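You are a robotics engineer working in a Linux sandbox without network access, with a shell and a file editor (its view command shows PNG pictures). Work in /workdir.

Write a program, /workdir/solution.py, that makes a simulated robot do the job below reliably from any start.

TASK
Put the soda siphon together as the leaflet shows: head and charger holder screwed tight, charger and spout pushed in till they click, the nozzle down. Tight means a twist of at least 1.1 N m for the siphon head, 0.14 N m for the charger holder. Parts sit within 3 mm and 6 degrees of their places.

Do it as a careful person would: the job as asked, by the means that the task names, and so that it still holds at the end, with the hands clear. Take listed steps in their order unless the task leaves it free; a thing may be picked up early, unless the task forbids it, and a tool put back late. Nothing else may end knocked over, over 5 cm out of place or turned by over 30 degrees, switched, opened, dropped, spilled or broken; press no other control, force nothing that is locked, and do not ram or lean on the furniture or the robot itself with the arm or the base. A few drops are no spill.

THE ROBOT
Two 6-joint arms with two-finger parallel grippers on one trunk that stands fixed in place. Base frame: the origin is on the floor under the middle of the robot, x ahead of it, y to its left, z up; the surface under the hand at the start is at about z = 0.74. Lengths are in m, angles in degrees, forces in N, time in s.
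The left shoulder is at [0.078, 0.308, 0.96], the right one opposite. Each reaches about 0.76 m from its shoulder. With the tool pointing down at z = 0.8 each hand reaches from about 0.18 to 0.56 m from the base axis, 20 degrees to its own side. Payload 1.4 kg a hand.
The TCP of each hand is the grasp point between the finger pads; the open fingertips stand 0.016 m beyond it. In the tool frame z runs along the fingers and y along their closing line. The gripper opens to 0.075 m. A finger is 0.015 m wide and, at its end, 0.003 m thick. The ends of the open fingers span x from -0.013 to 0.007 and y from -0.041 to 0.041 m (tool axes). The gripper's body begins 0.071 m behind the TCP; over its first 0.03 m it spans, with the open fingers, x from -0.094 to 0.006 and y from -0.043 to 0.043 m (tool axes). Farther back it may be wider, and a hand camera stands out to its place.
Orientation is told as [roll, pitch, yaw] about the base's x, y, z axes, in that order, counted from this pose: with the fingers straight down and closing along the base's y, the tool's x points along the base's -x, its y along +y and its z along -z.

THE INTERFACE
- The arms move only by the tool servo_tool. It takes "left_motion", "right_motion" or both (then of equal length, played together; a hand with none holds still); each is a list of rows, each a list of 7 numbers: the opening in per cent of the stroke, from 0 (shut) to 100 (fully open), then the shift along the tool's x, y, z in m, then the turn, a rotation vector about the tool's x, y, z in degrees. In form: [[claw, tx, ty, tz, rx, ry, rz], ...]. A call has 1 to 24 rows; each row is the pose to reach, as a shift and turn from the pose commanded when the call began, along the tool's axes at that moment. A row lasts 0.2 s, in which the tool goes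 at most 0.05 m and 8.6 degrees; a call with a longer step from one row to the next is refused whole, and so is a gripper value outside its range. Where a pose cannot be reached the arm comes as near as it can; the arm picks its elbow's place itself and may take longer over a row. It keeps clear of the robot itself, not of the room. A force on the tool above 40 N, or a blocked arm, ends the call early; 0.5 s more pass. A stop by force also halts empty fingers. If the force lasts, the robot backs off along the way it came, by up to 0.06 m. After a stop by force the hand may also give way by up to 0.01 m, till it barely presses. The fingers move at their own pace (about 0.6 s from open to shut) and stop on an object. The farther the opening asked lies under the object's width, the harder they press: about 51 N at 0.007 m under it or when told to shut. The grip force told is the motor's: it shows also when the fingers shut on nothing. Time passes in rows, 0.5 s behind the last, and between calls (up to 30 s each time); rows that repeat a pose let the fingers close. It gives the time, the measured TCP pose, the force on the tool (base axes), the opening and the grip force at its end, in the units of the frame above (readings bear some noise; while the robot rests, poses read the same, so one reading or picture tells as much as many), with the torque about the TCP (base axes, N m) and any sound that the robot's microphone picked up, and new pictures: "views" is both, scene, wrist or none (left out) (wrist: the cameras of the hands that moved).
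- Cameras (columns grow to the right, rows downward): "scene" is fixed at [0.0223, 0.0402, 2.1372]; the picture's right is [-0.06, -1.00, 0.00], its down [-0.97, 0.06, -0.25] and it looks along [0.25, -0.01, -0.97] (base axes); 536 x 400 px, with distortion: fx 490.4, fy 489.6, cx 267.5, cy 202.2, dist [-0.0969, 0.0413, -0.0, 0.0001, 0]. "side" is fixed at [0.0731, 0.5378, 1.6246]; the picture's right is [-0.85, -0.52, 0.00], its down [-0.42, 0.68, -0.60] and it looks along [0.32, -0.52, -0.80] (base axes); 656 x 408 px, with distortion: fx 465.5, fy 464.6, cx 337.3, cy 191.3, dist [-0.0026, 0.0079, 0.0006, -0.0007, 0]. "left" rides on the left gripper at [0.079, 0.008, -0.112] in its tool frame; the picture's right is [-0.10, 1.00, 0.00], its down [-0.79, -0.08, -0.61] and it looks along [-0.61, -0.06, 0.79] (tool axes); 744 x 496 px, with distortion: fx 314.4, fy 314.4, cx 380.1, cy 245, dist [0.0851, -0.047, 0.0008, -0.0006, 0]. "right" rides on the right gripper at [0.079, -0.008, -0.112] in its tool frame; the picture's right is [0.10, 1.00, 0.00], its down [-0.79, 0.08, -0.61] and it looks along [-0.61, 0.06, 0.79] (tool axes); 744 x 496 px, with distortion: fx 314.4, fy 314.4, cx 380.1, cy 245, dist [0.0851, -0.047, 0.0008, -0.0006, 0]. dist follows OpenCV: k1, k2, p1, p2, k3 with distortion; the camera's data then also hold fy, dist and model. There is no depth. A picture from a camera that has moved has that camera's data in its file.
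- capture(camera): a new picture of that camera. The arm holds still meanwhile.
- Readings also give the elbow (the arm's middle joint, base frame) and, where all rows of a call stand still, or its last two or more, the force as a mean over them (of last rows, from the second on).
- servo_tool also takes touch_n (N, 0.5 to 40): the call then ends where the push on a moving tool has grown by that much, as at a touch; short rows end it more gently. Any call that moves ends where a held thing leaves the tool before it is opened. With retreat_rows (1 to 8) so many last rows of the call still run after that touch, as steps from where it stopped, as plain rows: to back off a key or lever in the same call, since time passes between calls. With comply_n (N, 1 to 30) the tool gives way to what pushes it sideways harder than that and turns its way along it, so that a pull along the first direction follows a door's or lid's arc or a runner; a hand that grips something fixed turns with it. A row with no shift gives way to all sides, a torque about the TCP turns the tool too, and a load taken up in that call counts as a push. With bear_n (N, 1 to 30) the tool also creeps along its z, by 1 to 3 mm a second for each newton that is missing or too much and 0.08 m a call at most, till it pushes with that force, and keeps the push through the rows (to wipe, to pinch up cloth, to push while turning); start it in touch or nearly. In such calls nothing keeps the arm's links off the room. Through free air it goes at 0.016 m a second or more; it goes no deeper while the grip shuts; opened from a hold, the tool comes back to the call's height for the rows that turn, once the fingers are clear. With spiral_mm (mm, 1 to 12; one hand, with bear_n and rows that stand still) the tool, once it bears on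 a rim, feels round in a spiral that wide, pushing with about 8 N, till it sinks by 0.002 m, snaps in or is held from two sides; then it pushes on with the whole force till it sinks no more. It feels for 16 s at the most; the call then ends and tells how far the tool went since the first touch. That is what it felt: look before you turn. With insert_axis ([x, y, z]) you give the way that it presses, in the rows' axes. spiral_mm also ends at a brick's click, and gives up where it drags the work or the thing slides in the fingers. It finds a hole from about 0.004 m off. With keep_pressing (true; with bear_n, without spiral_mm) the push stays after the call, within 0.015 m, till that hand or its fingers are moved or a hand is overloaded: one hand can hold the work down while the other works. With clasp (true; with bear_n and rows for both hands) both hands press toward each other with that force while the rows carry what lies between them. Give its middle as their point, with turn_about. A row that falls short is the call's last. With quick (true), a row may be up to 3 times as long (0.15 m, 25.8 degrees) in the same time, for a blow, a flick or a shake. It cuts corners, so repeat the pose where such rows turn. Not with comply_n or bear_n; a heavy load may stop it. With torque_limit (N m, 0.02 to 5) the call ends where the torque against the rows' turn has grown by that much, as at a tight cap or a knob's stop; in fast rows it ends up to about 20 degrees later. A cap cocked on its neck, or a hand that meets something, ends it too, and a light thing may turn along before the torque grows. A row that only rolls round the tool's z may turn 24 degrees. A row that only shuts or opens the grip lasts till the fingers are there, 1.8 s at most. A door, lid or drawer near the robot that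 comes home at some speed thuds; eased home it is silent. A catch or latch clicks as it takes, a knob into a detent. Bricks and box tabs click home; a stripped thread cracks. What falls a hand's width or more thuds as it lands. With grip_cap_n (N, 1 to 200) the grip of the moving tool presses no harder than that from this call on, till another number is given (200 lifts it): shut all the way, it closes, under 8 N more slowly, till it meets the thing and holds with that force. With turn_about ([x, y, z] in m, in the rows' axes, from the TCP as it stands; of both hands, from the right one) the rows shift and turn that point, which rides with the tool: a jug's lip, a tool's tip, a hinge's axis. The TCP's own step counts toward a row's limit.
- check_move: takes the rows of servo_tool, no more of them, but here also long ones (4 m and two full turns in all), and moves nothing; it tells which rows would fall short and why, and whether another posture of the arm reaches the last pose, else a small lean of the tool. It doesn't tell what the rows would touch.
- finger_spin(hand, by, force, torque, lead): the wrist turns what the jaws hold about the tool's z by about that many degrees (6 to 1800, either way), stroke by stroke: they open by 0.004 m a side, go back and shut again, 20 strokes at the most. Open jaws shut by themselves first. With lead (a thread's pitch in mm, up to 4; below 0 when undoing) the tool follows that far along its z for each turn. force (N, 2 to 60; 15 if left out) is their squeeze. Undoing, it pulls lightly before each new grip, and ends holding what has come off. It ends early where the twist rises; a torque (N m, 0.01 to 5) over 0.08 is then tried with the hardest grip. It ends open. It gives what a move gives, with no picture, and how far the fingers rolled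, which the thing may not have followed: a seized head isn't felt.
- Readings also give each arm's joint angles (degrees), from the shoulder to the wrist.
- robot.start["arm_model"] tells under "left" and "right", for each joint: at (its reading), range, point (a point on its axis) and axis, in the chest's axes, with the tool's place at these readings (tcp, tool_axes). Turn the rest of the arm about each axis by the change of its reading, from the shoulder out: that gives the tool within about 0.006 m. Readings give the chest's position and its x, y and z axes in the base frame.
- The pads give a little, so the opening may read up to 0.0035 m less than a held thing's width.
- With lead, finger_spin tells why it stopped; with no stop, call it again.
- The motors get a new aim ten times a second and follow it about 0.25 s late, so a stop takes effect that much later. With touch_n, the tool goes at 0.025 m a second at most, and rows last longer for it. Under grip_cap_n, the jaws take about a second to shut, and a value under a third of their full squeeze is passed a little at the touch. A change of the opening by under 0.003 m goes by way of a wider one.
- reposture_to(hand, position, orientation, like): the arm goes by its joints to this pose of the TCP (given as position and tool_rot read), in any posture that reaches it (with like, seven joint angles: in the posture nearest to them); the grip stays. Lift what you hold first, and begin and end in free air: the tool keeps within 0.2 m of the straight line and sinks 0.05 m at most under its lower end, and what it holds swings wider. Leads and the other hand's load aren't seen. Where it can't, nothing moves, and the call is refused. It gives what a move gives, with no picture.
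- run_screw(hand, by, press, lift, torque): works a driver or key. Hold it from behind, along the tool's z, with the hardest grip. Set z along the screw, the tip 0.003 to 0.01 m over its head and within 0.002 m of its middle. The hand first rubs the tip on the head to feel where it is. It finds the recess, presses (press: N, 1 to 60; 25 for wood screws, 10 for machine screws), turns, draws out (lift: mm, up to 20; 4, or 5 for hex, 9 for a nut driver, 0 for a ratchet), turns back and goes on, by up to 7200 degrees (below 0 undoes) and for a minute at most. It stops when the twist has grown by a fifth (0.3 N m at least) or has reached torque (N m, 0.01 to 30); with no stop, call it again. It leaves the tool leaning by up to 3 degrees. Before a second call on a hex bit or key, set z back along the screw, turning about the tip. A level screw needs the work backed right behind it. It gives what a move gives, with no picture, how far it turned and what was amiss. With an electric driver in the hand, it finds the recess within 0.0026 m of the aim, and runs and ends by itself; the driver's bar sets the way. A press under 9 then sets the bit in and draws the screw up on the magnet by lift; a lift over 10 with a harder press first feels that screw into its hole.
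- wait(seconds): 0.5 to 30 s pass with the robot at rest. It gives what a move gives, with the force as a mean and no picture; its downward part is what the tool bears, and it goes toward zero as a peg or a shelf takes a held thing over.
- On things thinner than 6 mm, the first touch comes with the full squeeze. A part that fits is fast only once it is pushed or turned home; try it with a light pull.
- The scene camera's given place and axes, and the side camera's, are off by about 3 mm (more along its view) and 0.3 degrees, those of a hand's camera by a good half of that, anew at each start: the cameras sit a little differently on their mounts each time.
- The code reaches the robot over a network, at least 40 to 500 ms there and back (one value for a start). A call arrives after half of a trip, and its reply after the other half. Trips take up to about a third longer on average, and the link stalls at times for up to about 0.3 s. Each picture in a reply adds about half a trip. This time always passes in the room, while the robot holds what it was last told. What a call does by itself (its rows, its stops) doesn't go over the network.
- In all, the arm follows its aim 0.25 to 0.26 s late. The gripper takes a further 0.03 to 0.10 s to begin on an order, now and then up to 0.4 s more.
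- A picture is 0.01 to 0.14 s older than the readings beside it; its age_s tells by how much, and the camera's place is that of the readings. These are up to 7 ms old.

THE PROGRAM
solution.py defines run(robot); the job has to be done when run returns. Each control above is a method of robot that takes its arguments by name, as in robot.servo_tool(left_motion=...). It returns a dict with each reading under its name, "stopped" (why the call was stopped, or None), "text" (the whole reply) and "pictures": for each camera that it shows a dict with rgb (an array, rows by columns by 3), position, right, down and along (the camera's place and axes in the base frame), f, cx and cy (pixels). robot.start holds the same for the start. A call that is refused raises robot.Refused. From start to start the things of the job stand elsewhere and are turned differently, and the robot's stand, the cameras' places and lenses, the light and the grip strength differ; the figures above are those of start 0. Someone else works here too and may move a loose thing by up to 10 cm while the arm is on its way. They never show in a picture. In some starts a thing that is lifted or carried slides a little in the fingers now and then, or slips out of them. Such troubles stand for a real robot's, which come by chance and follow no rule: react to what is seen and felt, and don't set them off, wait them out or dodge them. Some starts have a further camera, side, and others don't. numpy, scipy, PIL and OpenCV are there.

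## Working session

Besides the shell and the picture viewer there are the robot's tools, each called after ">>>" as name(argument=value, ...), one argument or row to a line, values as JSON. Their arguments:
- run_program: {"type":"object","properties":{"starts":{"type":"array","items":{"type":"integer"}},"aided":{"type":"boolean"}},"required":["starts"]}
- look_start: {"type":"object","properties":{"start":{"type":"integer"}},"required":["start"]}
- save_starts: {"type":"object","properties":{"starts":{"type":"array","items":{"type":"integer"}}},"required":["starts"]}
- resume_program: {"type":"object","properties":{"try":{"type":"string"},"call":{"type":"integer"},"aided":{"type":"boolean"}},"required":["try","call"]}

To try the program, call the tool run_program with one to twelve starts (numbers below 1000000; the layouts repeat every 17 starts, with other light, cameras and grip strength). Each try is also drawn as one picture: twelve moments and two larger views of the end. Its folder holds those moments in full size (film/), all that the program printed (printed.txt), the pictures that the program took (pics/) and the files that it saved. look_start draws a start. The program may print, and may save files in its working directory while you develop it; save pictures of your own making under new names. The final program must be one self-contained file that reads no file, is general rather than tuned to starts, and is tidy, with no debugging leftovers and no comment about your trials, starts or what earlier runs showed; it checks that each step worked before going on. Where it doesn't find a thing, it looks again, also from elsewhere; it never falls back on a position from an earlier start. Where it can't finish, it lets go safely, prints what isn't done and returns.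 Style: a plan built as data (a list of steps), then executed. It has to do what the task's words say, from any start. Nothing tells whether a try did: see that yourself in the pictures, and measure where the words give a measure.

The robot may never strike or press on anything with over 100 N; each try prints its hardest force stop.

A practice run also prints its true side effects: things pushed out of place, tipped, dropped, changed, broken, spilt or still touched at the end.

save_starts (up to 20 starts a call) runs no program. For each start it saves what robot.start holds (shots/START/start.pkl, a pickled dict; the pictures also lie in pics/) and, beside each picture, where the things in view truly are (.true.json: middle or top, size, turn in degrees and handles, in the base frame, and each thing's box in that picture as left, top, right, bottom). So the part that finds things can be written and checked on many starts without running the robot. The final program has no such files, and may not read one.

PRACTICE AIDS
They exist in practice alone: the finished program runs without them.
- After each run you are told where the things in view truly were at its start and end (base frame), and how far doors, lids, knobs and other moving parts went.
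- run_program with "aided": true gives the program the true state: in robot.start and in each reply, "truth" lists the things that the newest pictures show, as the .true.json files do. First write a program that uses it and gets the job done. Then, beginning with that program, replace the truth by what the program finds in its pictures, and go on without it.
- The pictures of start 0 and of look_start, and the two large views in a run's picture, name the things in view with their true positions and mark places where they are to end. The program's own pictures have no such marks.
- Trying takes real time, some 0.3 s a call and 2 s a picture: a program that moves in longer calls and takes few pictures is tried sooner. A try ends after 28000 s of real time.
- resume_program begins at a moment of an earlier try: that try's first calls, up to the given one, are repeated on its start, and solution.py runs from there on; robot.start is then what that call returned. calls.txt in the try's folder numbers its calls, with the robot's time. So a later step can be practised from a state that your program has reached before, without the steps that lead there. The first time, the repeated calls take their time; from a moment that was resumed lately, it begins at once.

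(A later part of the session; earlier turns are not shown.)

```bash
cd /workdir; cat src/h_motion.py; cat dev.py
```

```text
# ---------------------------------------------------------------- moving

STROKE = 0.075
STIFFNESS = np.array([80, 80, 80, 10, 10, 10])


class Trouble(Exception):
    """A step did not go as planned."""


class Drive:
    """The command of an arm's joints. They stick: a moving joint trails its command by middle +- band."""

    def __init__(self, q):
        self.command, self.known = q, True
        self.trail = np.radians([[0, 0.35], [-0.1, 0.95], [-0.15, 0.8], [0, 0.62], [0, 0.6], [0, 0.55]])
        self.P = np.tile(np.diag(np.radians([0.25, 0.15]) ** 2), (6, 1, 1))
        self.heading = np.zeros(6)

    def edge(self, heading):
        return self.trail[:, 0] + heading * self.trail[:, 1]

    def lead(self, q, change):
        """How far the command must run ahead for the joints to go on from q by this change."""
        heading, lag = np.sign(change), self.command - q
        edge = self.edge(heading)
        taken_up = (heading == self.heading) & ((lag - edge) * heading > -0.5 * self.trail[:, 1])
        known = np.where(taken_up | ((lag - edge) * heading > 0), lag, edge - heading * np.radians(0.1))
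        lead = edge + (known - edge) * np.exp(-np.abs(change) / np.radians(2))
        return np.where(np.abs(change) > np.radians(0.02), lead, lag)

    def learn(self, before, q):
        """Takes in where the joints came to rest after a move in free air."""
        moved, lag = np.abs(q - before) > np.radians(0.12), self.command - q
        self.heading = np.where(moved, np.sign(q - before), self.heading)
        if not self.known:
            self.command, self.known = q + np.where(moved, self.edge(self.heading), np.clip(lag, self.edge(-1), self.edge(1))), True
            self.P[:, 0, 0] += np.radians(0.25) ** 2
            return
        self.P += np.diag(np.radians([0.025, 0.012]) ** 2) * min(1 + effort(before, q), 30)
        H = np.c_[np.ones(6), self.heading] * moved[:, None]
        PH = rotate(self.P, H)
        gain = PH / (dot(H, PH) + np.radians(0.15) ** 2)[:, None]
        self.trail += gain * np.clip(lag - self.edge(self.heading), -0.015, 0.015)[:, None]
        self.trail[:, 1] = np.clip(self.trail[:, 1], np.radians(0.15), np.radians(1.8))
        self.P -= gain[:, :, None] * PH[:, None, :]

    def lose(self, q):
        """The robot has changed the command by itself."""
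        self.command, self.known, self.heading = q + self.trail[:, 0], False, np.zeros(6)


class Rig:
    """The robot with what is known of it, and its moves in true poses."""

    def __init__(self, robot):
        self.robot = robot
        self.chains = {side: Chain(robot.start, side) for side in SIDES}
        self.belief, self.widths = Belief(self.chains), {}
        self.eyes = Eyes(self.belief, self.widths, {})
        self.claw = {side: 100.0 for side in SIDES}
        self.grips, self.missing, self.heard, self.spot = {}, {}, "", None
        self.read(robot.start)
        self.drives = {side: Drive(self.belief.q[side]) for side in SIDES}

    def read(self, reply):
        self.reply = reply
        for side in SIDES:
            self.belief.moved(side, self.chains[side].read(reply))
            self.widths[side] = reply[side + "_width"]

    def call(self, name, **arguments):
        try:
            reply = getattr(self.robot, name)(**arguments)
        except self.robot.Refused as refusal:
            raise Trouble(f"the robot refused a call ({refusal})") from None
        self.heard += str(reply.get("heard") or "")
        if "clock" in reply:
            self.read(reply)
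        return reply

    def lose(self, name):
        """A thing has to be looked for, near where it last was."""
        self.missing[name] = apply(self.belief.pose(name), SHAPES[name].centre)
        self.belief.forget(name)

    def feel_grips(self):
        """Fingers that have shut all the way have lost what they held."""
        for side in [side for side in self.grips if self.widths[side] < 2.5 * MM]:
            name = self.belief.load(side)
            del self.grips[side]
            if name:
                self.lose(name)
            raise Trouble(f"the {name or 'siphon'} has slipped out of the fingers")

    def picture(self, side):
        return self.call("capture", camera=side)["pictures"][side]

    def commands(self, side, path, pace):
        """Joint commands, one to a row, that take the arm along a path of postures in spite of its sticking."""
        chain, drive = self.chains[side], copy.copy(self.drives[side])
        last, rows = self.belief.q[side], []
        for corner in path:
            change = corner - last
            dense = chain.frames(last + np.linspace(0, 1, 9)[:, None] * change)[0]
            steps = twist_to(dense[:-1], dense[1:])
            size = 8 * max(norm(steps[:, :3]).max() / 0.04, np.degrees(norm(steps[:, 3:]).max()) / 7)
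            count = int(max(size, effort(last, corner) / 8) / pace) + 1
            part = last + np.arange(1, count + 1)[:, None] / count * change + drive.lead(last, change)
            first = twist_to(*chain.frames(np.array([drive.command, part[0]]))[0])
            if norm(first[:3]) > 0.047 or np.degrees(norm(first[3:])) > 8.1:
                rows += list(np.linspace(drive.command, part[0], 4)[1:-1])
            rows += list(part)
            last, drive.command, drive.heading = corner, part[-1], np.sign(change)
        return np.array(rows)

    def rows(self, side, commands):
        now, *poses = self.chains[side].frames(np.vstack([self.drives[side].command, commands]))[0]
        steps = inverse(now) @ np.array(poses)
        return np.c_[np.full(len(steps), self.claw[side]), origin(steps), np.degrees(rot_log(axes(steps)))].tolist()

    def play(self, commands, **options):
        """Sends equally many commands to one arm or both; False if the call fell short."""
        for i in range(0, len(next(iter(commands.values()))), 24):
            motions = {side + "_motion": self.rows(side, rows[i:i + 24]) for side, rows in commands.items()}
            reply = self.call("servo_tool", **motions, **options)
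            done = not reply["stopped"] and "out of reach" not in reply["text"]
            for side, rows in commands.items():
                self.drives[side].command = rows[i:i + 24][-1]
                if not done:
                    self.drives[side].lose(self.belief.q[side])
            self.feel_grips()
            if not done:
                return False
        return True

    def follow(self, side, path, pace=0.8, free=True, rest=2, **options):
        """Runs along a path of postures. In free air the joints' lag is learnt from the readings."""
        path = np.vstack([self.belief.q[side], path])
        commands = self.commands(side, path[1:], pace)
        done = self.play({side: np.vstack([commands] + [commands[-1]] * rest)}, **options)
        if done and free and rest:
            self.drives[side].learn(path[-2], self.belief.q[side])
        return done

    def strain(self, side, force=(0, 0, 0), at=(0, 0, 0), torque=(0, 0, 0)):
        """What the command needs in addition for the hand to exert a force at a point of the room, and a torque."""
        q = self.belief.q[side]
        J = self.chains[side].jacobian(q + self.belief.joint_errors(side, q))[1]
        return np.r_[force, torque + np.cross(at - origin(self.belief.pose(side)), force)] @ J / STIFFNESS

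    def ramp(self, goals, rest=2):
        """Changes the commands of one arm or both evenly."""
        count = max(int(effort(self.drives[side].command, goal) / 2) + 1 for side, goal in goals.items())
        share = np.minimum(np.arange(1, count + rest + 1) / count, 1)[:, None]
        return self.play({side: self.drives[side].command * (1 - share) + goal * share for side, goal in goals.items()})

    def relax(self, *sides):
        """The arms cease to press."""
        self.ramp({side: self.belief.q[side] + self.drives[side].trail[:, 0] for side in sides})
        for side in sides:
            self.drives[side].heading = np.zeros(6)

    def miss(self, side, goal, point=(0, 0, 0)):
        """How far a point of the tool is from where it would be at the goal, and the tool's turn, in mm and degrees."""
        now = self.belief.pose(side)
        return (apply(now, point) - apply(goal, point)) / MM, np.degrees(norm(twist_to(now, goal)[3:]))

    def line(self, side, goal, step=0.03):
        """Postures on the straight way of the tool to a pose."""
        now = self.belief.pose(side)
        twist = twist_to(now, goal)
        count = int(max(norm(twist[:3]) / step, np.degrees(norm(twist[3:])) / 15)) + 1
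        path, room = self.belief.posture(side, nudged(now, twist * np.arange(1, count + 1)[:, None] / count))
        if room.min() < -1.5:
            raise Trouble(f"the {side} hand cannot reach its goal")
        return path

    def go(self, side, goal, pace=0.5, **options):
        """Straight to a pose."""
        return self.follow(side, self.line(side, goal), pace, **options)

    def trim(self, side, goal, mm, point=(0, 0, 0), loose=Z, tries=6):
        """Small moves until a point of the tool is within mm of its place, or within 2.5 mm along loose.
        Shoulder and elbow can only jump, so the wrist does the finest part."""
        for _ in range(tries):
            off, angle = self.miss(side, goal, point)
            across = np.eye(3) - np.outer(loose, loose)
            if abs(off @ loose) > 2.5 or angle > 1.5:
                self.go(side, goal, 0.15)
                continue
            if norm(across @ off) < mm:
                return True
            q = self.belief.q[side]
            T, J = self.chains[side].jacobian(q)
            reach = across @ (carry(rotate(axes(T), point)) @ J)[:3, 3:5]
            change = np.linalg.solve(reach.T @ reach + 0.03 ** 2 * np.eye(2), -reach.T @ off * MM)
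            if np.degrees(norm(change)) > 1.2:
                self.go(side, goal, 0.15)
                continue
            change[norm(reach.T) * np.abs(change) < 0.4 * mm * MM] = 0
            self.follow(side, q + np.r_[0, 0, 0, change, 0], 0.3)
        return False

    def travel(self, side, goal, pace=0.8):
        """Through free air to a posture."""
        for _ in range(3):
            width = max(self.widths[side], self.claw[side] / 100 * STROKE)
            path = route(Room(self.belief, self.widths, side, width), self.belief.q[side], goal)
            if path is None:
                break
            for i, corner in enumerate(path, 1):
                if not self.follow(side, corner, pace, rest=2 * (i == len(path))):
                    break
            else:
                return
        raise Trouble(f"the {side} arm finds no free way")

    def grip(self, side, width):
        """Sets the opening; 0 shuts the fingers on what is between them."""
        self.claw[side] = float(np.clip(width / STROKE * 100, 0, 100))
        return self.play({side: np.array([self.drives[side].command] * 2)})


# ================================================================ development wrapper
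import os, pickle, time, traceback
np.set_printoptions(precision=1, suppress=True, linewidth=200)
cv2.setNumThreads(1)
TRUE = {'siphon foot': 'foot', 'siphon bottle': 'bottle', 'neck sleeve': 'sleeve', 'riser tube': 'tube', 'head gasket': 'gasket',
        'siphon head': 'head', 'siphon spout': 'spout', 'soda charger': 'charger', 'charger holder': 'holder', 'drying block': 'block'}
DEV = dict(calls=0, truth={}, notes=[], rig=None, log=None, keep=True)


def L(*a):
    if DEV['log'] is None: DEV['log'] = open('log.txt', 'a')
    print(*a, file=DEV['log'], flush=True)


def _call(self, name, **kw):
    reply = _call0(self, name, **kw)
    DEV['calls'] += 1
    for t in reply.get('truth') or []:
        if t['name'] in TRUE: DEV['truth'][TRUE[t['name']]] = t
    if name != 'capture':
        with open('calls.pkl', 'ab') as f: pickle.dump((DEV['calls'], name, kw, {k: v for k, v in reply.items() if k != 'pictures'}, dict(self.belief.q)), f)
        sides = [s for s in SIDES if s + '_motion' in kw or kw.get('hand') == s] or SIDES
        opts = {k: v for k, v in kw.items() if not k.endswith('_motion')}
        extra = [l for l in reply['text'].split('\n') if not l.startswith(('clock', 'left_', 'right_', 'chest', 'left joints', 'right joints'))]
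        L(f" #{DEV['calls']} {reply['clock']:.0f}s {name[:5]}", *[f"{s[0]} n{len(kw.get(s + '_motion', []))} p{origin(self.belief.pose(s)) * 1000} F{np.array(reply.get(s + '_mean force', reply[s + '_force']))} T{np.round(reply[s + '_ft_torque'], 2).tolist()} w{self.widths[s] * 1000:.1f}/{reply[s + '_grip_force']:.0f}" for s in sides],
          opts or '', reply['stopped'] or '', ' '.join(extra)[:400])
    return reply


_call0, Rig.call = Rig.call, _call


def _go(self, side, goal, *a, **kw):
    reply = _go0(self, side, goal, *a, **kw)
    t = twist_to(goal, self.belief.pose(side))
    L(f"   go miss {t[:3] * 1000} {np.degrees(norm(t[3:])):.1f}deg")
    return reply


_go0, Rig.go = Rig.go, _go


def _trim(self, side, goal, mm, point=(0, 0, 0), *a, **kw):
    c = DEV['calls']
    r = _trim0(self, side, goal, mm, point, *a, **kw)
    off, angle = self.miss(side, goal, point)
    L(f"   trim {r} in {DEV['calls'] - c} miss {off} {angle:.1f}deg")
    return r


_trim0, Rig.trim = Rig.trim, _trim


def _note(self, view, m):
    DEV['notes'].append((m.name, m.support, norm(m.z), m.outline.uv.copy() if len(m.outline.points) else None))


Eyes.note = _note


def _look(rig, side, name=None):
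    DEV['notes'].clear()
    pic0 = rig.picture
    keep = []
    rig.picture = lambda s: keep.append(pic0(s)) or keep[-1]
    before = rig.belief.copy()
    try: result = _look0(rig, side, name)
    finally: del rig.picture
    seen = DEV['seen']
    im = cv2.resize(keep[0]['rgb'][..., ::-1], None, fx=2, fy=2)
    for n, s, z, uv in DEV['notes']:
        if uv is not None:
            for u in uv: cv2.circle(im, tuple(np.round(2 * u + .5).astype(int).tolist()), 1, (0, 255, 0) if seen.get(n, True) else (0, 0, 255), -1)
    cv2.imwrite(f"v{DEV['calls']:03d}.jpg", im, [cv2.IMWRITE_JPEG_QUALITY, 70])
    if DEV.get('keep'): pdump((before, dict(rig.widths), rig.eyes.grey, side, {k: v for k, v in keep[0].items() if k != 'rgb'}, cv2.imencode('.jpg', keep[0]['rgb'], [cv2.IMWRITE_JPEG_QUALITY, 97])[1]), f"v{DEV['calls']:03d}.pkl")
    L(f" #{DEV['calls']} LOOK {side[0]} {name or ''}={result}", ' '.join(f"{n[:4]}{'+' if seen.get(n, True) else '?' if seen[n] is None else '!'}{s:.2f}/{z:.0f}" for n, s, z, _ in DEV['notes']))
    b = rig.belief
    for n in b.things():
        if b.parent[n] in SIDES and PARTS.get(n):
            base = PARTS[n].base
            line = f"     {n} in hand {origin(b.local[n]) * 1000} ax {b.local[n][:3, 2] * 57.3}"
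            if base in b.local:
                T = inverse(b.pose(base) @ PARTS[n].seat) @ b.pose(n)
                line += f" to seat {origin(T) * 1000} {degrees_between(T[:3, 2], Z):.1f}deg sd {np.sqrt(np.diag(b.doubt(n, base))) * 1000}"
                if n in DEV['truth'] and base in DEV['truth']:
                    e = (true_centre(b, n) - true_centre(b, base) - DEV['truth'][n]['centre'] + DEV['truth'][base]['centre']) * 1000
                    line += f" ERR {e} tilt {degrees_between(b.pose(n)[:3, 2], Z):.0f}/{DEV['truth'][n]['tilt']}"
            L(line)
    return result


def _track_all(self, *a, **kw):
    DEV['seen'] = _track_all0(self, *a, **kw)
    return DEV['seen']


_track_all0, Eyes.track_all = Eyes.track_all, _track_all


def _wind(rig, name, thread, degrees):
    r = _wind0(rig, name, thread, degrees)
    t = DEV['truth'].get(name)
    L(f"   WIND {name} plan {degrees:.0f} went {r[0]:.0f} twist {r[1]:.2f} friction {rig.drives[WORKER].edge(1)[5] * 10:.2f} short {off_seat(rig.belief, name)[0]:.1f}", (t['yaw'], t['foot_top_z'][0], t['tilt']) if t else '')
    return r


_wind0, wind = wind, _wind


def _take(rig, name, c):
    L(f"   TAKE {name} {c.side} cost {c.cost:.1f} grip {c.grip.at} tilt {degrees_between(c.grasp[:3, 2], -Z):.0f} up {c.grasp[2, 0]:.1f}")
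    return _take0(rig, name, c)


_take0, take = take, _take
_look0, look = look, _look


def true_centre(b, n):
    return apply(b.pose(n), np.array({'head': (19.5e-3, 12.8e-3, .034), 'spout': (-.0155, 0, -.0095)}.get(n, SHAPES[n].centre)))


def dump(rig):
    b = rig.belief
    for n in b.things():
        if n == 'leaflet': continue
        t = DEV['truth'].get(n)
        if b.parent[n] or n == 'foot':
            L(f"    {n} on {b.parent[n]} {origin(b.local[n]) * 1000} tilt {degrees_between(b.local[n][:3, 2], Z):.1f} yaw {np.degrees(np.arctan2(*b.pose(n)[1::-1, 0])):.0f}",
              f"true {t['centre']} z{t['foot_top_z']} tilt {t['tilt']} yaw {t['yaw']}" if t else '')


def save(rig, tag, i):
    state = {k: v for k, v in vars(rig).items() if k not in ('robot', 'reply')}
    pdump((state, DEV['calls'], DEV['truth'], i), f'state{tag}.pkl')


def restore(robot, path):
    state, DEV['calls'], DEV['truth'], i = pload(path)
    rig = Rig.__new__(Rig)
    vars(rig).update(state, robot=robot, reply=robot.start)
    known = [BODY, COLLAR] + [g for p in PARTS.values() for g in p.grips] + [t.grip for t in THREADS.values()]
    rig.grips = {s: min(known, key=lambda k: (k != g, k.at != g.at)) for s, g in rig.grips.items()}
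    return rig, i


def attempt(rig, action, arguments):
    for k in range(TRIES):
        try:
            tidy_up(rig, arguments)
            action(rig, *arguments)
            return True
        except Trouble as trouble:
            where = traceback.extract_tb(trouble.__traceback__)
            L(f"!! TROUBLE after call {DEV['calls']}: {trouble} <", ' '.join(f.name for f in where[1:] if f.name[0] != '_'))
            dump(rig)
            save(rig, f"{DEV['step']}_{DEV['calls']}", DEV['step'])
            print(f"#{DEV['calls']} {trouble}")
    return False


def run(robot):
    t0 = time.time()
    rig, first = restore(robot, RESUME) if RESUME else (Rig(robot), 0)
    for i, (_, action, *arguments) in list(enumerate(PLAN))[first:]:
        L(f"== step {i} {action.__name__} {arguments} after call {DEV['calls']} real {time.time() - t0:.0f}s cpu {time.process_time():.0f}")
        DEV['step'] = i
        save(rig, i, i)
        try: ok = attempt(rig, action, arguments)
        except Exception as e:
            L(traceback.format_exc()); print('CRASH', i, action.__name__, arguments, repr(e)); dump(rig); return
        dump(rig)
        if not ok:
            L('== FAILED'); print('FAILED', i, action.__name__, arguments); return
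    L(f"== end after call {DEV['calls']} real {time.time() - t0:.0f}s"); save(rig, len(PLAN), len(PLAN))
```

```bash
cd /workdir; cat src/i_plan.py
```

```text
# ---------------------------------------------------------------- the parts, and where to take them

@dataclasses.dataclass(frozen=True)
class Grip:
    """The middle between the fingers' contacts, the width there and how far the fingertips
    reach past it, in mm; and the leans of the tool that suit it, in degrees."""
    at: tuple
    width: float
    bite: float
    tilts: tuple
    cost: float = 0.0
    slant: float = 0.0
    yaw: float = 0.0
    flips: tuple = (0, 180)

    def grasps(self):
        """The tool's poses in the part's axes. A shallow bite is taken with the fingers' leading corner."""
        R = tool_turns(self.tilts, [0], self.flips)
        corner = max(5.5 - self.bite, 0) * np.clip(-4 * R[:, 2, 0], -1, 1)
        return (pose(np.array(self.at) * MM, turn(Z, self.yaw) @ turn(X, self.slant) @ R)
                @ pose((np.outer(-corner, X) + (self.bite - 16) * Z) * MM))

    def opening(self):
        return min(STROKE, (self.width + 20) * MM)

    def middle(self):
        return (16 - self.bite) * MM * Z


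@dataclasses.dataclass(frozen=True)
class Part:
    """How a part is held and how it goes on its base. It enters along its own axis `way`, over `entry` mm,
    with `play` mm to spare at the mouth, and is let go `over` mm short of its seat; below 0 it is pressed.
    Meanwhile the helping hand has the grip `hold` on the siphon."""
    grips: tuple
    base: str = None
    seat: np.ndarray = None
    entry: float = 0.0
    play: float = 0.0
    over: float = 0.0
    way: tuple = (0, 0, -1)
    round: bool = True
    snaps: bool = False
    hold: Grip = None

    def seats(self):
        return self.seat @ (SPINS if self.way[2] else SPINS[:1])


@dataclasses.dataclass(frozen=True)
class Thread:
    """How a part is screwed on: it sinks by `pitch` mm a turn and `travel` mm in all. From a twist of `snug` N m on
    it is turned in steps of `step` degrees toward a twist of `aim`; `enough` makes it tight."""
    grip: Grip
    hold: Grip
    pitch: float
    travel: float
    snug: float
    enough: float
    aim: float
    step: float


def seat(x, y, z, yaw=0):
    return pose(np.array([x, y, z]) * MM, turn(Z, yaw))


def spins(degrees):
    return pose(R=turn(Z, degrees))


WORKER, HELPER = "right", "left"
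BODY = Grip((0, 0, 95), 59.6, 17, (76, 80), flips=(180,))
COLLAR = Grip((0, 0, 164.5), 49.6, 16, (72, 76, 80), flips=(180,))
PARTS = {
    "foot": Part((Grip((0, 35.6, 16), 8.5, 4.5, (0, 15, 30), slant=14),)),
    "bottle": Part((Grip((0, 0, 154), 35.2, 10, (0, 10, 20, 30, 45)), Grip((0, 0, 85), 59.6, 14, (60, 75, 90), 3)),
                   "foot", seat(0, 0, 5), 17, 2.5, -3),
    "sleeve": Part((Grip((0, 0, 53), 35.2, 5, (0, 10, 20, 30, 45, 60, 75)),), "bottle", seat(0, 0, 115), 50, 2.3, 4),
    "tube": Part((Grip((0, 0, 152.5), 29.6, 5, (30, 40, 50, 60, 70, 80, 95)), Grip((0, 0, 112), 8, 6, (60, 85, 110, 125))),
                 "sleeve", seat(0, 0, -94), 150, 5, 9),
    "gasket": Part((Grip((0, 0, 3.6), 32, 2.2, (0, 10, 20, 30)),), "tube", seat(0, 0, 155), 16, 2.2, 0.5),
    "head": Part((Grip((0, 0, 46.5), 36, 4, (0, 10, -10, 20, -20, 30, -30), yaw=90),), "bottle", seat(0, 0, 162), 30, 2.5, -1,
                 round=False),
    "spout": Part((Grip((-17, 0, 0), 16.2, 5, (0, 10, -10, 20, -20, 30, -30, 45, -45)),), "head", seat(0, -32.3, 45, 90), 12, 1.3, 0,
                  (1, 0, 0), round=False, snaps=True, hold=COLLAR),
    "charger": Part((Grip((0, 0, 42), 17.8, 14, (0, 10, 20, 30, 45)), Grip((0, 0, 45), 17.8, 6.5, (30, 45, 60, 75), 1)),
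                    "head", seat(52, 0, 45), 10, 2, 0, snaps=True, hold=COLLAR),
    "holder": Part((Grip((0, 0, 48), 30.2, 13, (0, 10, 20, 30, 45, 60, 75)),), "head", seat(52, 0, 47.3), 63, 2.5, -1,
                   hold=COLLAR),
}
THREADS = {
    "head": Thread(Grip((0, 0, 46.5), 36, 4, (10, 15, 20), yaw=90, flips=(0,)), BODY, 3, 8.6, 0.3, 1.25, 1.5, 5),
    "holder": Thread(Grip((0, 0, 50), 30.2, 10, (10, 15, 20, 25), flips=(0,)), COLLAR, 2, 5.5, 0.1, 0.22, 0.34, 3),
}
SPINS = spins(np.arange(0, 360, 15))
STAND_OFF = 0.055
LIFT = 0.045
HOVER = 0.018
PARKED = {side: pose((0.25, 0.35 * OUTWARD[side], 1.0), tool_turns([8], [0])[0]) for side in SIDES}


def backed(tool, distance):
    return tool @ pose(-distance * Z)


def leaning(tools):
    return degrees_between(tools[..., :3, 2], -Z) / 30


def yaw_of(T):
    return np.degrees(np.arctan2(T[..., 1, 0], T[..., 0, 0]))


def off_seat(belief, name):
    """How far a part is short of its seat and beside it, in mm, and by how many degrees it leans there."""
    part = PARTS[name]
    T, mouth = inverse(part.seat) @ belief.relative(name, part.base)[0], -np.array(part.way) * part.entry * MM
    off = (apply(T, mouth) - mouth) / MM
    return -off @ part.way, norm(cross(off, np.array(part.way))), degrees_between(T[:3, 2], Z)


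def seated(belief, name, sunk=0.0):
    if name not in belief.local or belief.parent[name] != PARTS[name].base:
        return False
    short, beside, lean = off_seat(belief, name)
    return abs(short + sunk) < 3 and beside < 3 and lean < 5


def rate(room, tools, **near):
    """A cost for each row of tool poses; infinite where one is out of reach or too near to something.
    Things named may come as near as given, in mm."""
    q, free = room.belief.posture(room.side, tools)
    free = free.min(-1)
    cost, chosen = np.full(free.shape, np.inf), free > 2
    if chosen.any():
        gaps = room.gaps(q[chosen].reshape(-1, 6)).reshape(chosen.sum(), tools.shape[-3], -1).min(1)
        least, easy = room.needs(4, **near), room.needs(22, **{name: gap + 0.1 for name, gap in near.items()})
        cost[chosen] = np.where((gaps >= least).all(1), 5 * ramp(free[chosen], 14, 2) ** 2
                                + 6 * (ramp(gaps, easy, least) ** 2).sum(1), np.inf)
    return cost


def room_for(rig, side, **options):
    """The room as it will be with the other arm out of the way, unless that arm is holding something."""
    belief, other = rig.belief.copy(), OTHER[side]
    if other not in rig.grips:
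        belief.moved(other, belief.posture(other, PARKED[other])[0])
    return Room(belief, rig.widths, side, **options)


def rate_grasps(rig, side, grip, tools, lift=0.0, without=(), **near):
    """Costs of coming to these tool poses with open fingers, and of lifting from there."""
    stations = [tools, rig.belief.eased(side, backed(tools, STAND_OFF))] + [shifted(tools, lift * Z)] * (lift > 0)
    return rate(room_for(rig, side, width=grip.opening(), without=without), np.stack(stations, -3), **near)


def rate_picks(rig, side, name, grip):
    """For each grasp of a grip, the cost of taking a part with it and the best turn of it about the part."""
    belief, part = rig.belief, PARTS[name]
    T = belief.pose(name)
    turns = spins(np.degrees(np.arctan2(T[2, 1], T[2, 0]))) @ SPINS if part.round else SPINS[:1]
    tools = T @ turns @ grip.grasps()[:, None]
    near = {other: -2.5 for other in belief.stack(name)} | {"table": 0.3, name: 0.5}
    if name == "spout":
        near["block"] = 0.5
    cost = rate_grasps(rig, side, grip, tools, LIFT, **near) + leaning(tools) + grip.cost
    cost += (abs(T[2, 2]) < 0.7) * 40 * np.abs(tools[..., 2, 1])
    return cost.min(1), turns[cost.argmin(1)]


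def rate_placings(rig, side, name, grip, grasps, goals, entry=0):
    """Costs by grasp and by pose that the part may be put in: on its base if it enters there, else on the table."""
    part, tools = PARTS[name], goals @ grasps[:, None]
    out = (-rotate(axes(goals), part.way) if entry else Z) * (entry * MM + HOVER)
    near = {other: -2.5 for other in rig.belief.stack(part.base)} if entry else {}
    stations = [tools, shifted(tools, out / 2), shifted(tools, out), rig.belief.eased(side, backed(tools, 0.04))]
    room = room_for(rig, side, width=(grip.width + 12) * MM, without=[name])
    return rate(room, np.stack(stations, 2), table=0.3, **near) + leaning(tools)


@dataclasses.dataclass
class Choice:
    cost: float
    side: str
    grip: Grip
    grasp: np.ndarray
    spin: np.ndarray


def choose(rig, name, goals, entry=0, sides=SIDES):
    """The best hand and grasp to take a part and put it in one of the goal poses."""
    choices = []
    for side, grip in itertools.product(sides, PARTS[name].grips):
        cost, turns = rate_picks(rig, side, name, grip)
        cost += rate_placings(rig, side, name, grip, grip.grasps(), goals, entry).min(1)
        choices.append(Choice(cost.min(), side, grip, grip.grasps()[cost.argmin()], turns[cost.argmin()]))
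    return min(choices, key=lambda choice: choice.cost)


def choose_hold(rig, grip, without=()):
    """The cost of the best hold on the bottle from the side, and that grasp."""
    grasps = (spins(np.arange(0, 360, 3)) @ grip.grasps()[:, None]).reshape(-1, 4, 4)
    cost = rate_grasps(rig, HELPER, grip, rig.belief.pose("bottle") @ grasps, without=without, bottle=2, head=3, table=6)
    return cost.min(), grasps[cost.argmin()]


def choose_stroke(rig, name, grip, wanted):
    """The grasp from which a part can be turned farthest toward so many degrees clockwise, and how far that is.
    The head leaves room for the fingers on two sides only."""
    turns = -np.sign(wanted) * np.arange(0, 360, 5)
    grasps = spins(turns) @ grip.grasps()[:, None]
    cost = rate_grasps(rig, WORKER, grip, rig.belief.pose(name) @ grasps, without=[name], tube=-9, gasket=-9)
    ahead = sliding_window_view(np.tile(cost, 2), len(turns), 1)[:, :len(turns)]
    reach = np.minimum(5 * (np.cumsum(ahead, -1) < np.inf).sum(-1) - 5, abs(wanted))
    askew = 0 if PARTS[name].round else np.abs((turns + 90) % 180 - 90)
    merit = np.where(askew <= 20, reach - 1.5 * askew - 2 * cost, -np.inf)
    best = np.unravel_index(merit.argmax(), merit.shape)
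    if not np.isfinite(merit[best]) or reach[best] <= 0:
        raise Trouble(f"the hand has no room to turn the {name}")
    return grasps[best], np.sign(wanted) * reach[best]


# ---------------------------------------------------------------- places on the table

def inside_table(belief, points):
    """How far points are from the table's edges; the leaflet stands at the middle of its back."""
    x, y = np.moveaxis(points - origin(belief.pose("leaflet")), -1, 0)[:2]
    return np.minimum(np.minimum(x + 0.355, -x), 0.38 - np.abs(y))


def crowding(belief, name, poses, others):
    """For each pose, the gap that a thing would have to some others and to the table's edges."""
    centres, radii = apply(poses, SHAPES[name].filling[:, :3]), SHAPES[name].filling[:, 3]
    gaps = [SHAPES[other].gap(belief.pose(other), centres, radii, 0.15) for other in others]
    return np.min(gaps + [inside_table(belief, centres) - radii], (0, -1))


def off_work(name, poses, spots):
    """The gap between a thing and the siphon on its spot, or the hand that holds it while that thing still waits."""
    offsets = (apply(poses, SHAPES[name].filling[:, :3]) - spots[..., None, :]) * [1, 1, 0]
    if name not in PARTS or PARTS[name].hold:
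        arm = turn(Z, 60) @ X
        offsets = offsets - np.clip(offsets @ arm, 0, 0.25)[..., None] * arm
    return (norm(offsets) - SHAPES[name].filling[:, 3]).min(-1) - 0.045


def choose_spot(belief):
    """Where to build the siphon, in reach of both hands, and the parts that are in the way there."""
    x, y = (a.ravel() for a in np.meshgrid(np.arange(0.245, 0.375, 0.005), np.arange(-0.13, 0.075, 0.005)))
    spots = np.vstack([origin(belief.pose("foot")), np.c_[x, y, 0 * x + TABLE]])
    cost = norm((spots[:, :2] - (0.30, -0.04)) / (0.05, 0.065)) ** 2 + 2 * (np.arange(len(spots)) > 0)
    cost += 8 * ramp(norm(spots[:, :2] - (0.06, -0.30)), 0.40, 0.48) + 50 * ramp(inside_table(belief, spots), 0.07, 0.045)
    cost += 20 * ramp(belief.pose("leaflet")[0, 3] - spots[:, 0], 0.16, 0.12)
    gaps = {name: off_work(name, belief.pose(name), spots) for name in belief.things() if name not in ("foot", "leaflet")}
    gaps["block"] = gaps["block"] + 0.005
    for name, gap in gaps.items():
        cost += 2.5 * ramp(gap, 0.05, 0.015) ** 2 + (gap < 0.015) * {"block": 50, "spout": 50, "charger": 8}.get(name, 1.5)
    best = cost.argmin()
    return spots[best], [name for name in PARTS if name in gaps and name != "spout" and gaps[name][best] < 0.015]


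def free_place(rig, name, onward=()):
    """Poses on the table that a part can be brought to, and from which one of the onward hands can bring it to its seat."""
    belief, part = rig.belief, PARTS[name]
    rest = LYING.get(name, np.eye(4))
    rest = shifted(rest, -apply(rest, SHAPES[name].centre) * [1, 1, 0])
    x, y = (a.ravel() for a in np.meshgrid(np.arange(0.22, 0.50, 0.025), np.arange(-0.36, 0.37, 0.03)))
    places = pose(np.c_[x, y, 0 * x + TABLE])[:, None] @ SPINS[::2] @ rest
    places = places.reshape(-1, 1, 4, 4) if name in LYING else places
    gaps = np.minimum(crowding(belief, name, places, set(belief.things()) - {name}), off_work(name, places, rig.spot) - 0.015)
    crowded = 8 * ramp(gaps.min(1), 0.06, 0.012) ** 2
    order = np.argsort(crowded + norm(origin(places[:, 0]) - origin(belief.pose(name))) + np.arange(len(places)) % 7 / 3)
    chosen = order[crowded[order] < 8][:480 // places.shape[1]]
    hand = belief.root(name)
    ends = [[(0, hand, rig.grips[hand], inverse(belief.local[name]))] if hand in SIDES else
            [(cost, side, grip, grasp) for side in SIDES if side not in rig.grips for grip in part.grips
             for cost, grasp in zip(rate_picks(rig, side, name, grip)[0], grip.grasps())]]
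    if onward:
        seats = belief.pose(part.base) @ part.seats()
        ends.append([(cost, side, grip, grasp) for side in onward for grip in part.grips for cost, grasp in zip(
            rate_placings(rig, side, name, grip, grip.grasps(), seats, part.entry).min(1) + grip.cost, grip.grasps())])
    total = crowded[chosen] + 3 * norm(origin(places[chosen, 0]) - origin(belief.pose(name)))
    for options in ends:
        total += np.min([cost + rate_placings(rig, side, name, grip, grasp[None], places[chosen].reshape(-1, 4, 4))
                        .reshape(len(chosen), -1).min(1) for cost, side, grip, grasp in sorted(options, key=lambda o: o[0])[:7]], 0)
    if not np.isfinite(total.min(initial=np.inf)):
        raise Trouble(f"there is no place to put the {name} down")
    return places[chosen[total.argmin()]]


# ---------------------------------------------------------------- places to look from

GAZE = pose(origin(MOUNT) * [1, 0, 1], turn(Y, -21))


def viewpoint(rig, side, points, doubt=None, subject=(), later=None, distances=(0.17, 0.24), tilts=(15, 35, 55, 72)):
    """The posture from which a hand's camera shows some points of a subject unhidden and takes most of the doubt
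    away, or None. It stays clear of the other arm, also in the posture that this will take later."""
    belief, other = rig.belief, OTHER[side]
    turns = tool_turns(tilts, np.arange(0, 360, 20), (0, 60, -60, 120, -120))
    gazes = np.concatenate([backed(pose(points.mean(0), turns), distance) for distance in distances])
    tools = gazes @ inverse(GAZE)
    cost = rate(Room(belief, rig.widths, side), tools[:, None])
    if later is not None:
        ahead = belief.copy()
        ahead.moved(other, later)
        cost = np.maximum(cost, rate(Room(ahead, rig.widths, side), tools[:, None]))
    free = np.isfinite(cost)
    if not free.any():
        return None
    q, eyes, along = belief.posture(side, tools[free])[0], origin(gazes[free]), gazes[free][:, :3, 2]
    balls = [np.column_stack(robot_balls(belief, other, belief.q[other], rig.widths[other]))]
    balls += [np.c_[apply(belief.pose(n), SHAPES[n].filling[:, :3]), SHAPES[n].filling[:, 3]]
              for n in belief.things() if n not in subject]
    balls = np.vstack(balls)
    offsets, spans = balls[:, :3] - points[:, None], (eyes[:, None] - points)[:, :, None]
    nearest = np.clip(dot(offsets, spans) / dot(spans, spans), 0, 1)[..., None] * spans
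    cost = cost[free] + 12 * ramp((norm(offsets - nearest) - balls[:, 3]).min(-1), 0.02, 0).mean(1)
    if doubt is not None:
        grain = (norm(eyes - points.mean(0)) * 0.004)[:, None, None]
        told = (np.eye(3) - 0.95 * along[:, :, None] * along[:, None]) / grain ** 2
        left = np.linalg.inv(np.linalg.inv(doubt + (0.1 * MM) ** 2 * np.eye(3)) + told)
        cost += 8 * np.sqrt(np.linalg.eigvalsh(left)[:, -1]) / MM
    return q[np.argmin(cost + effort(belief.q[side], q) / 80)]
```

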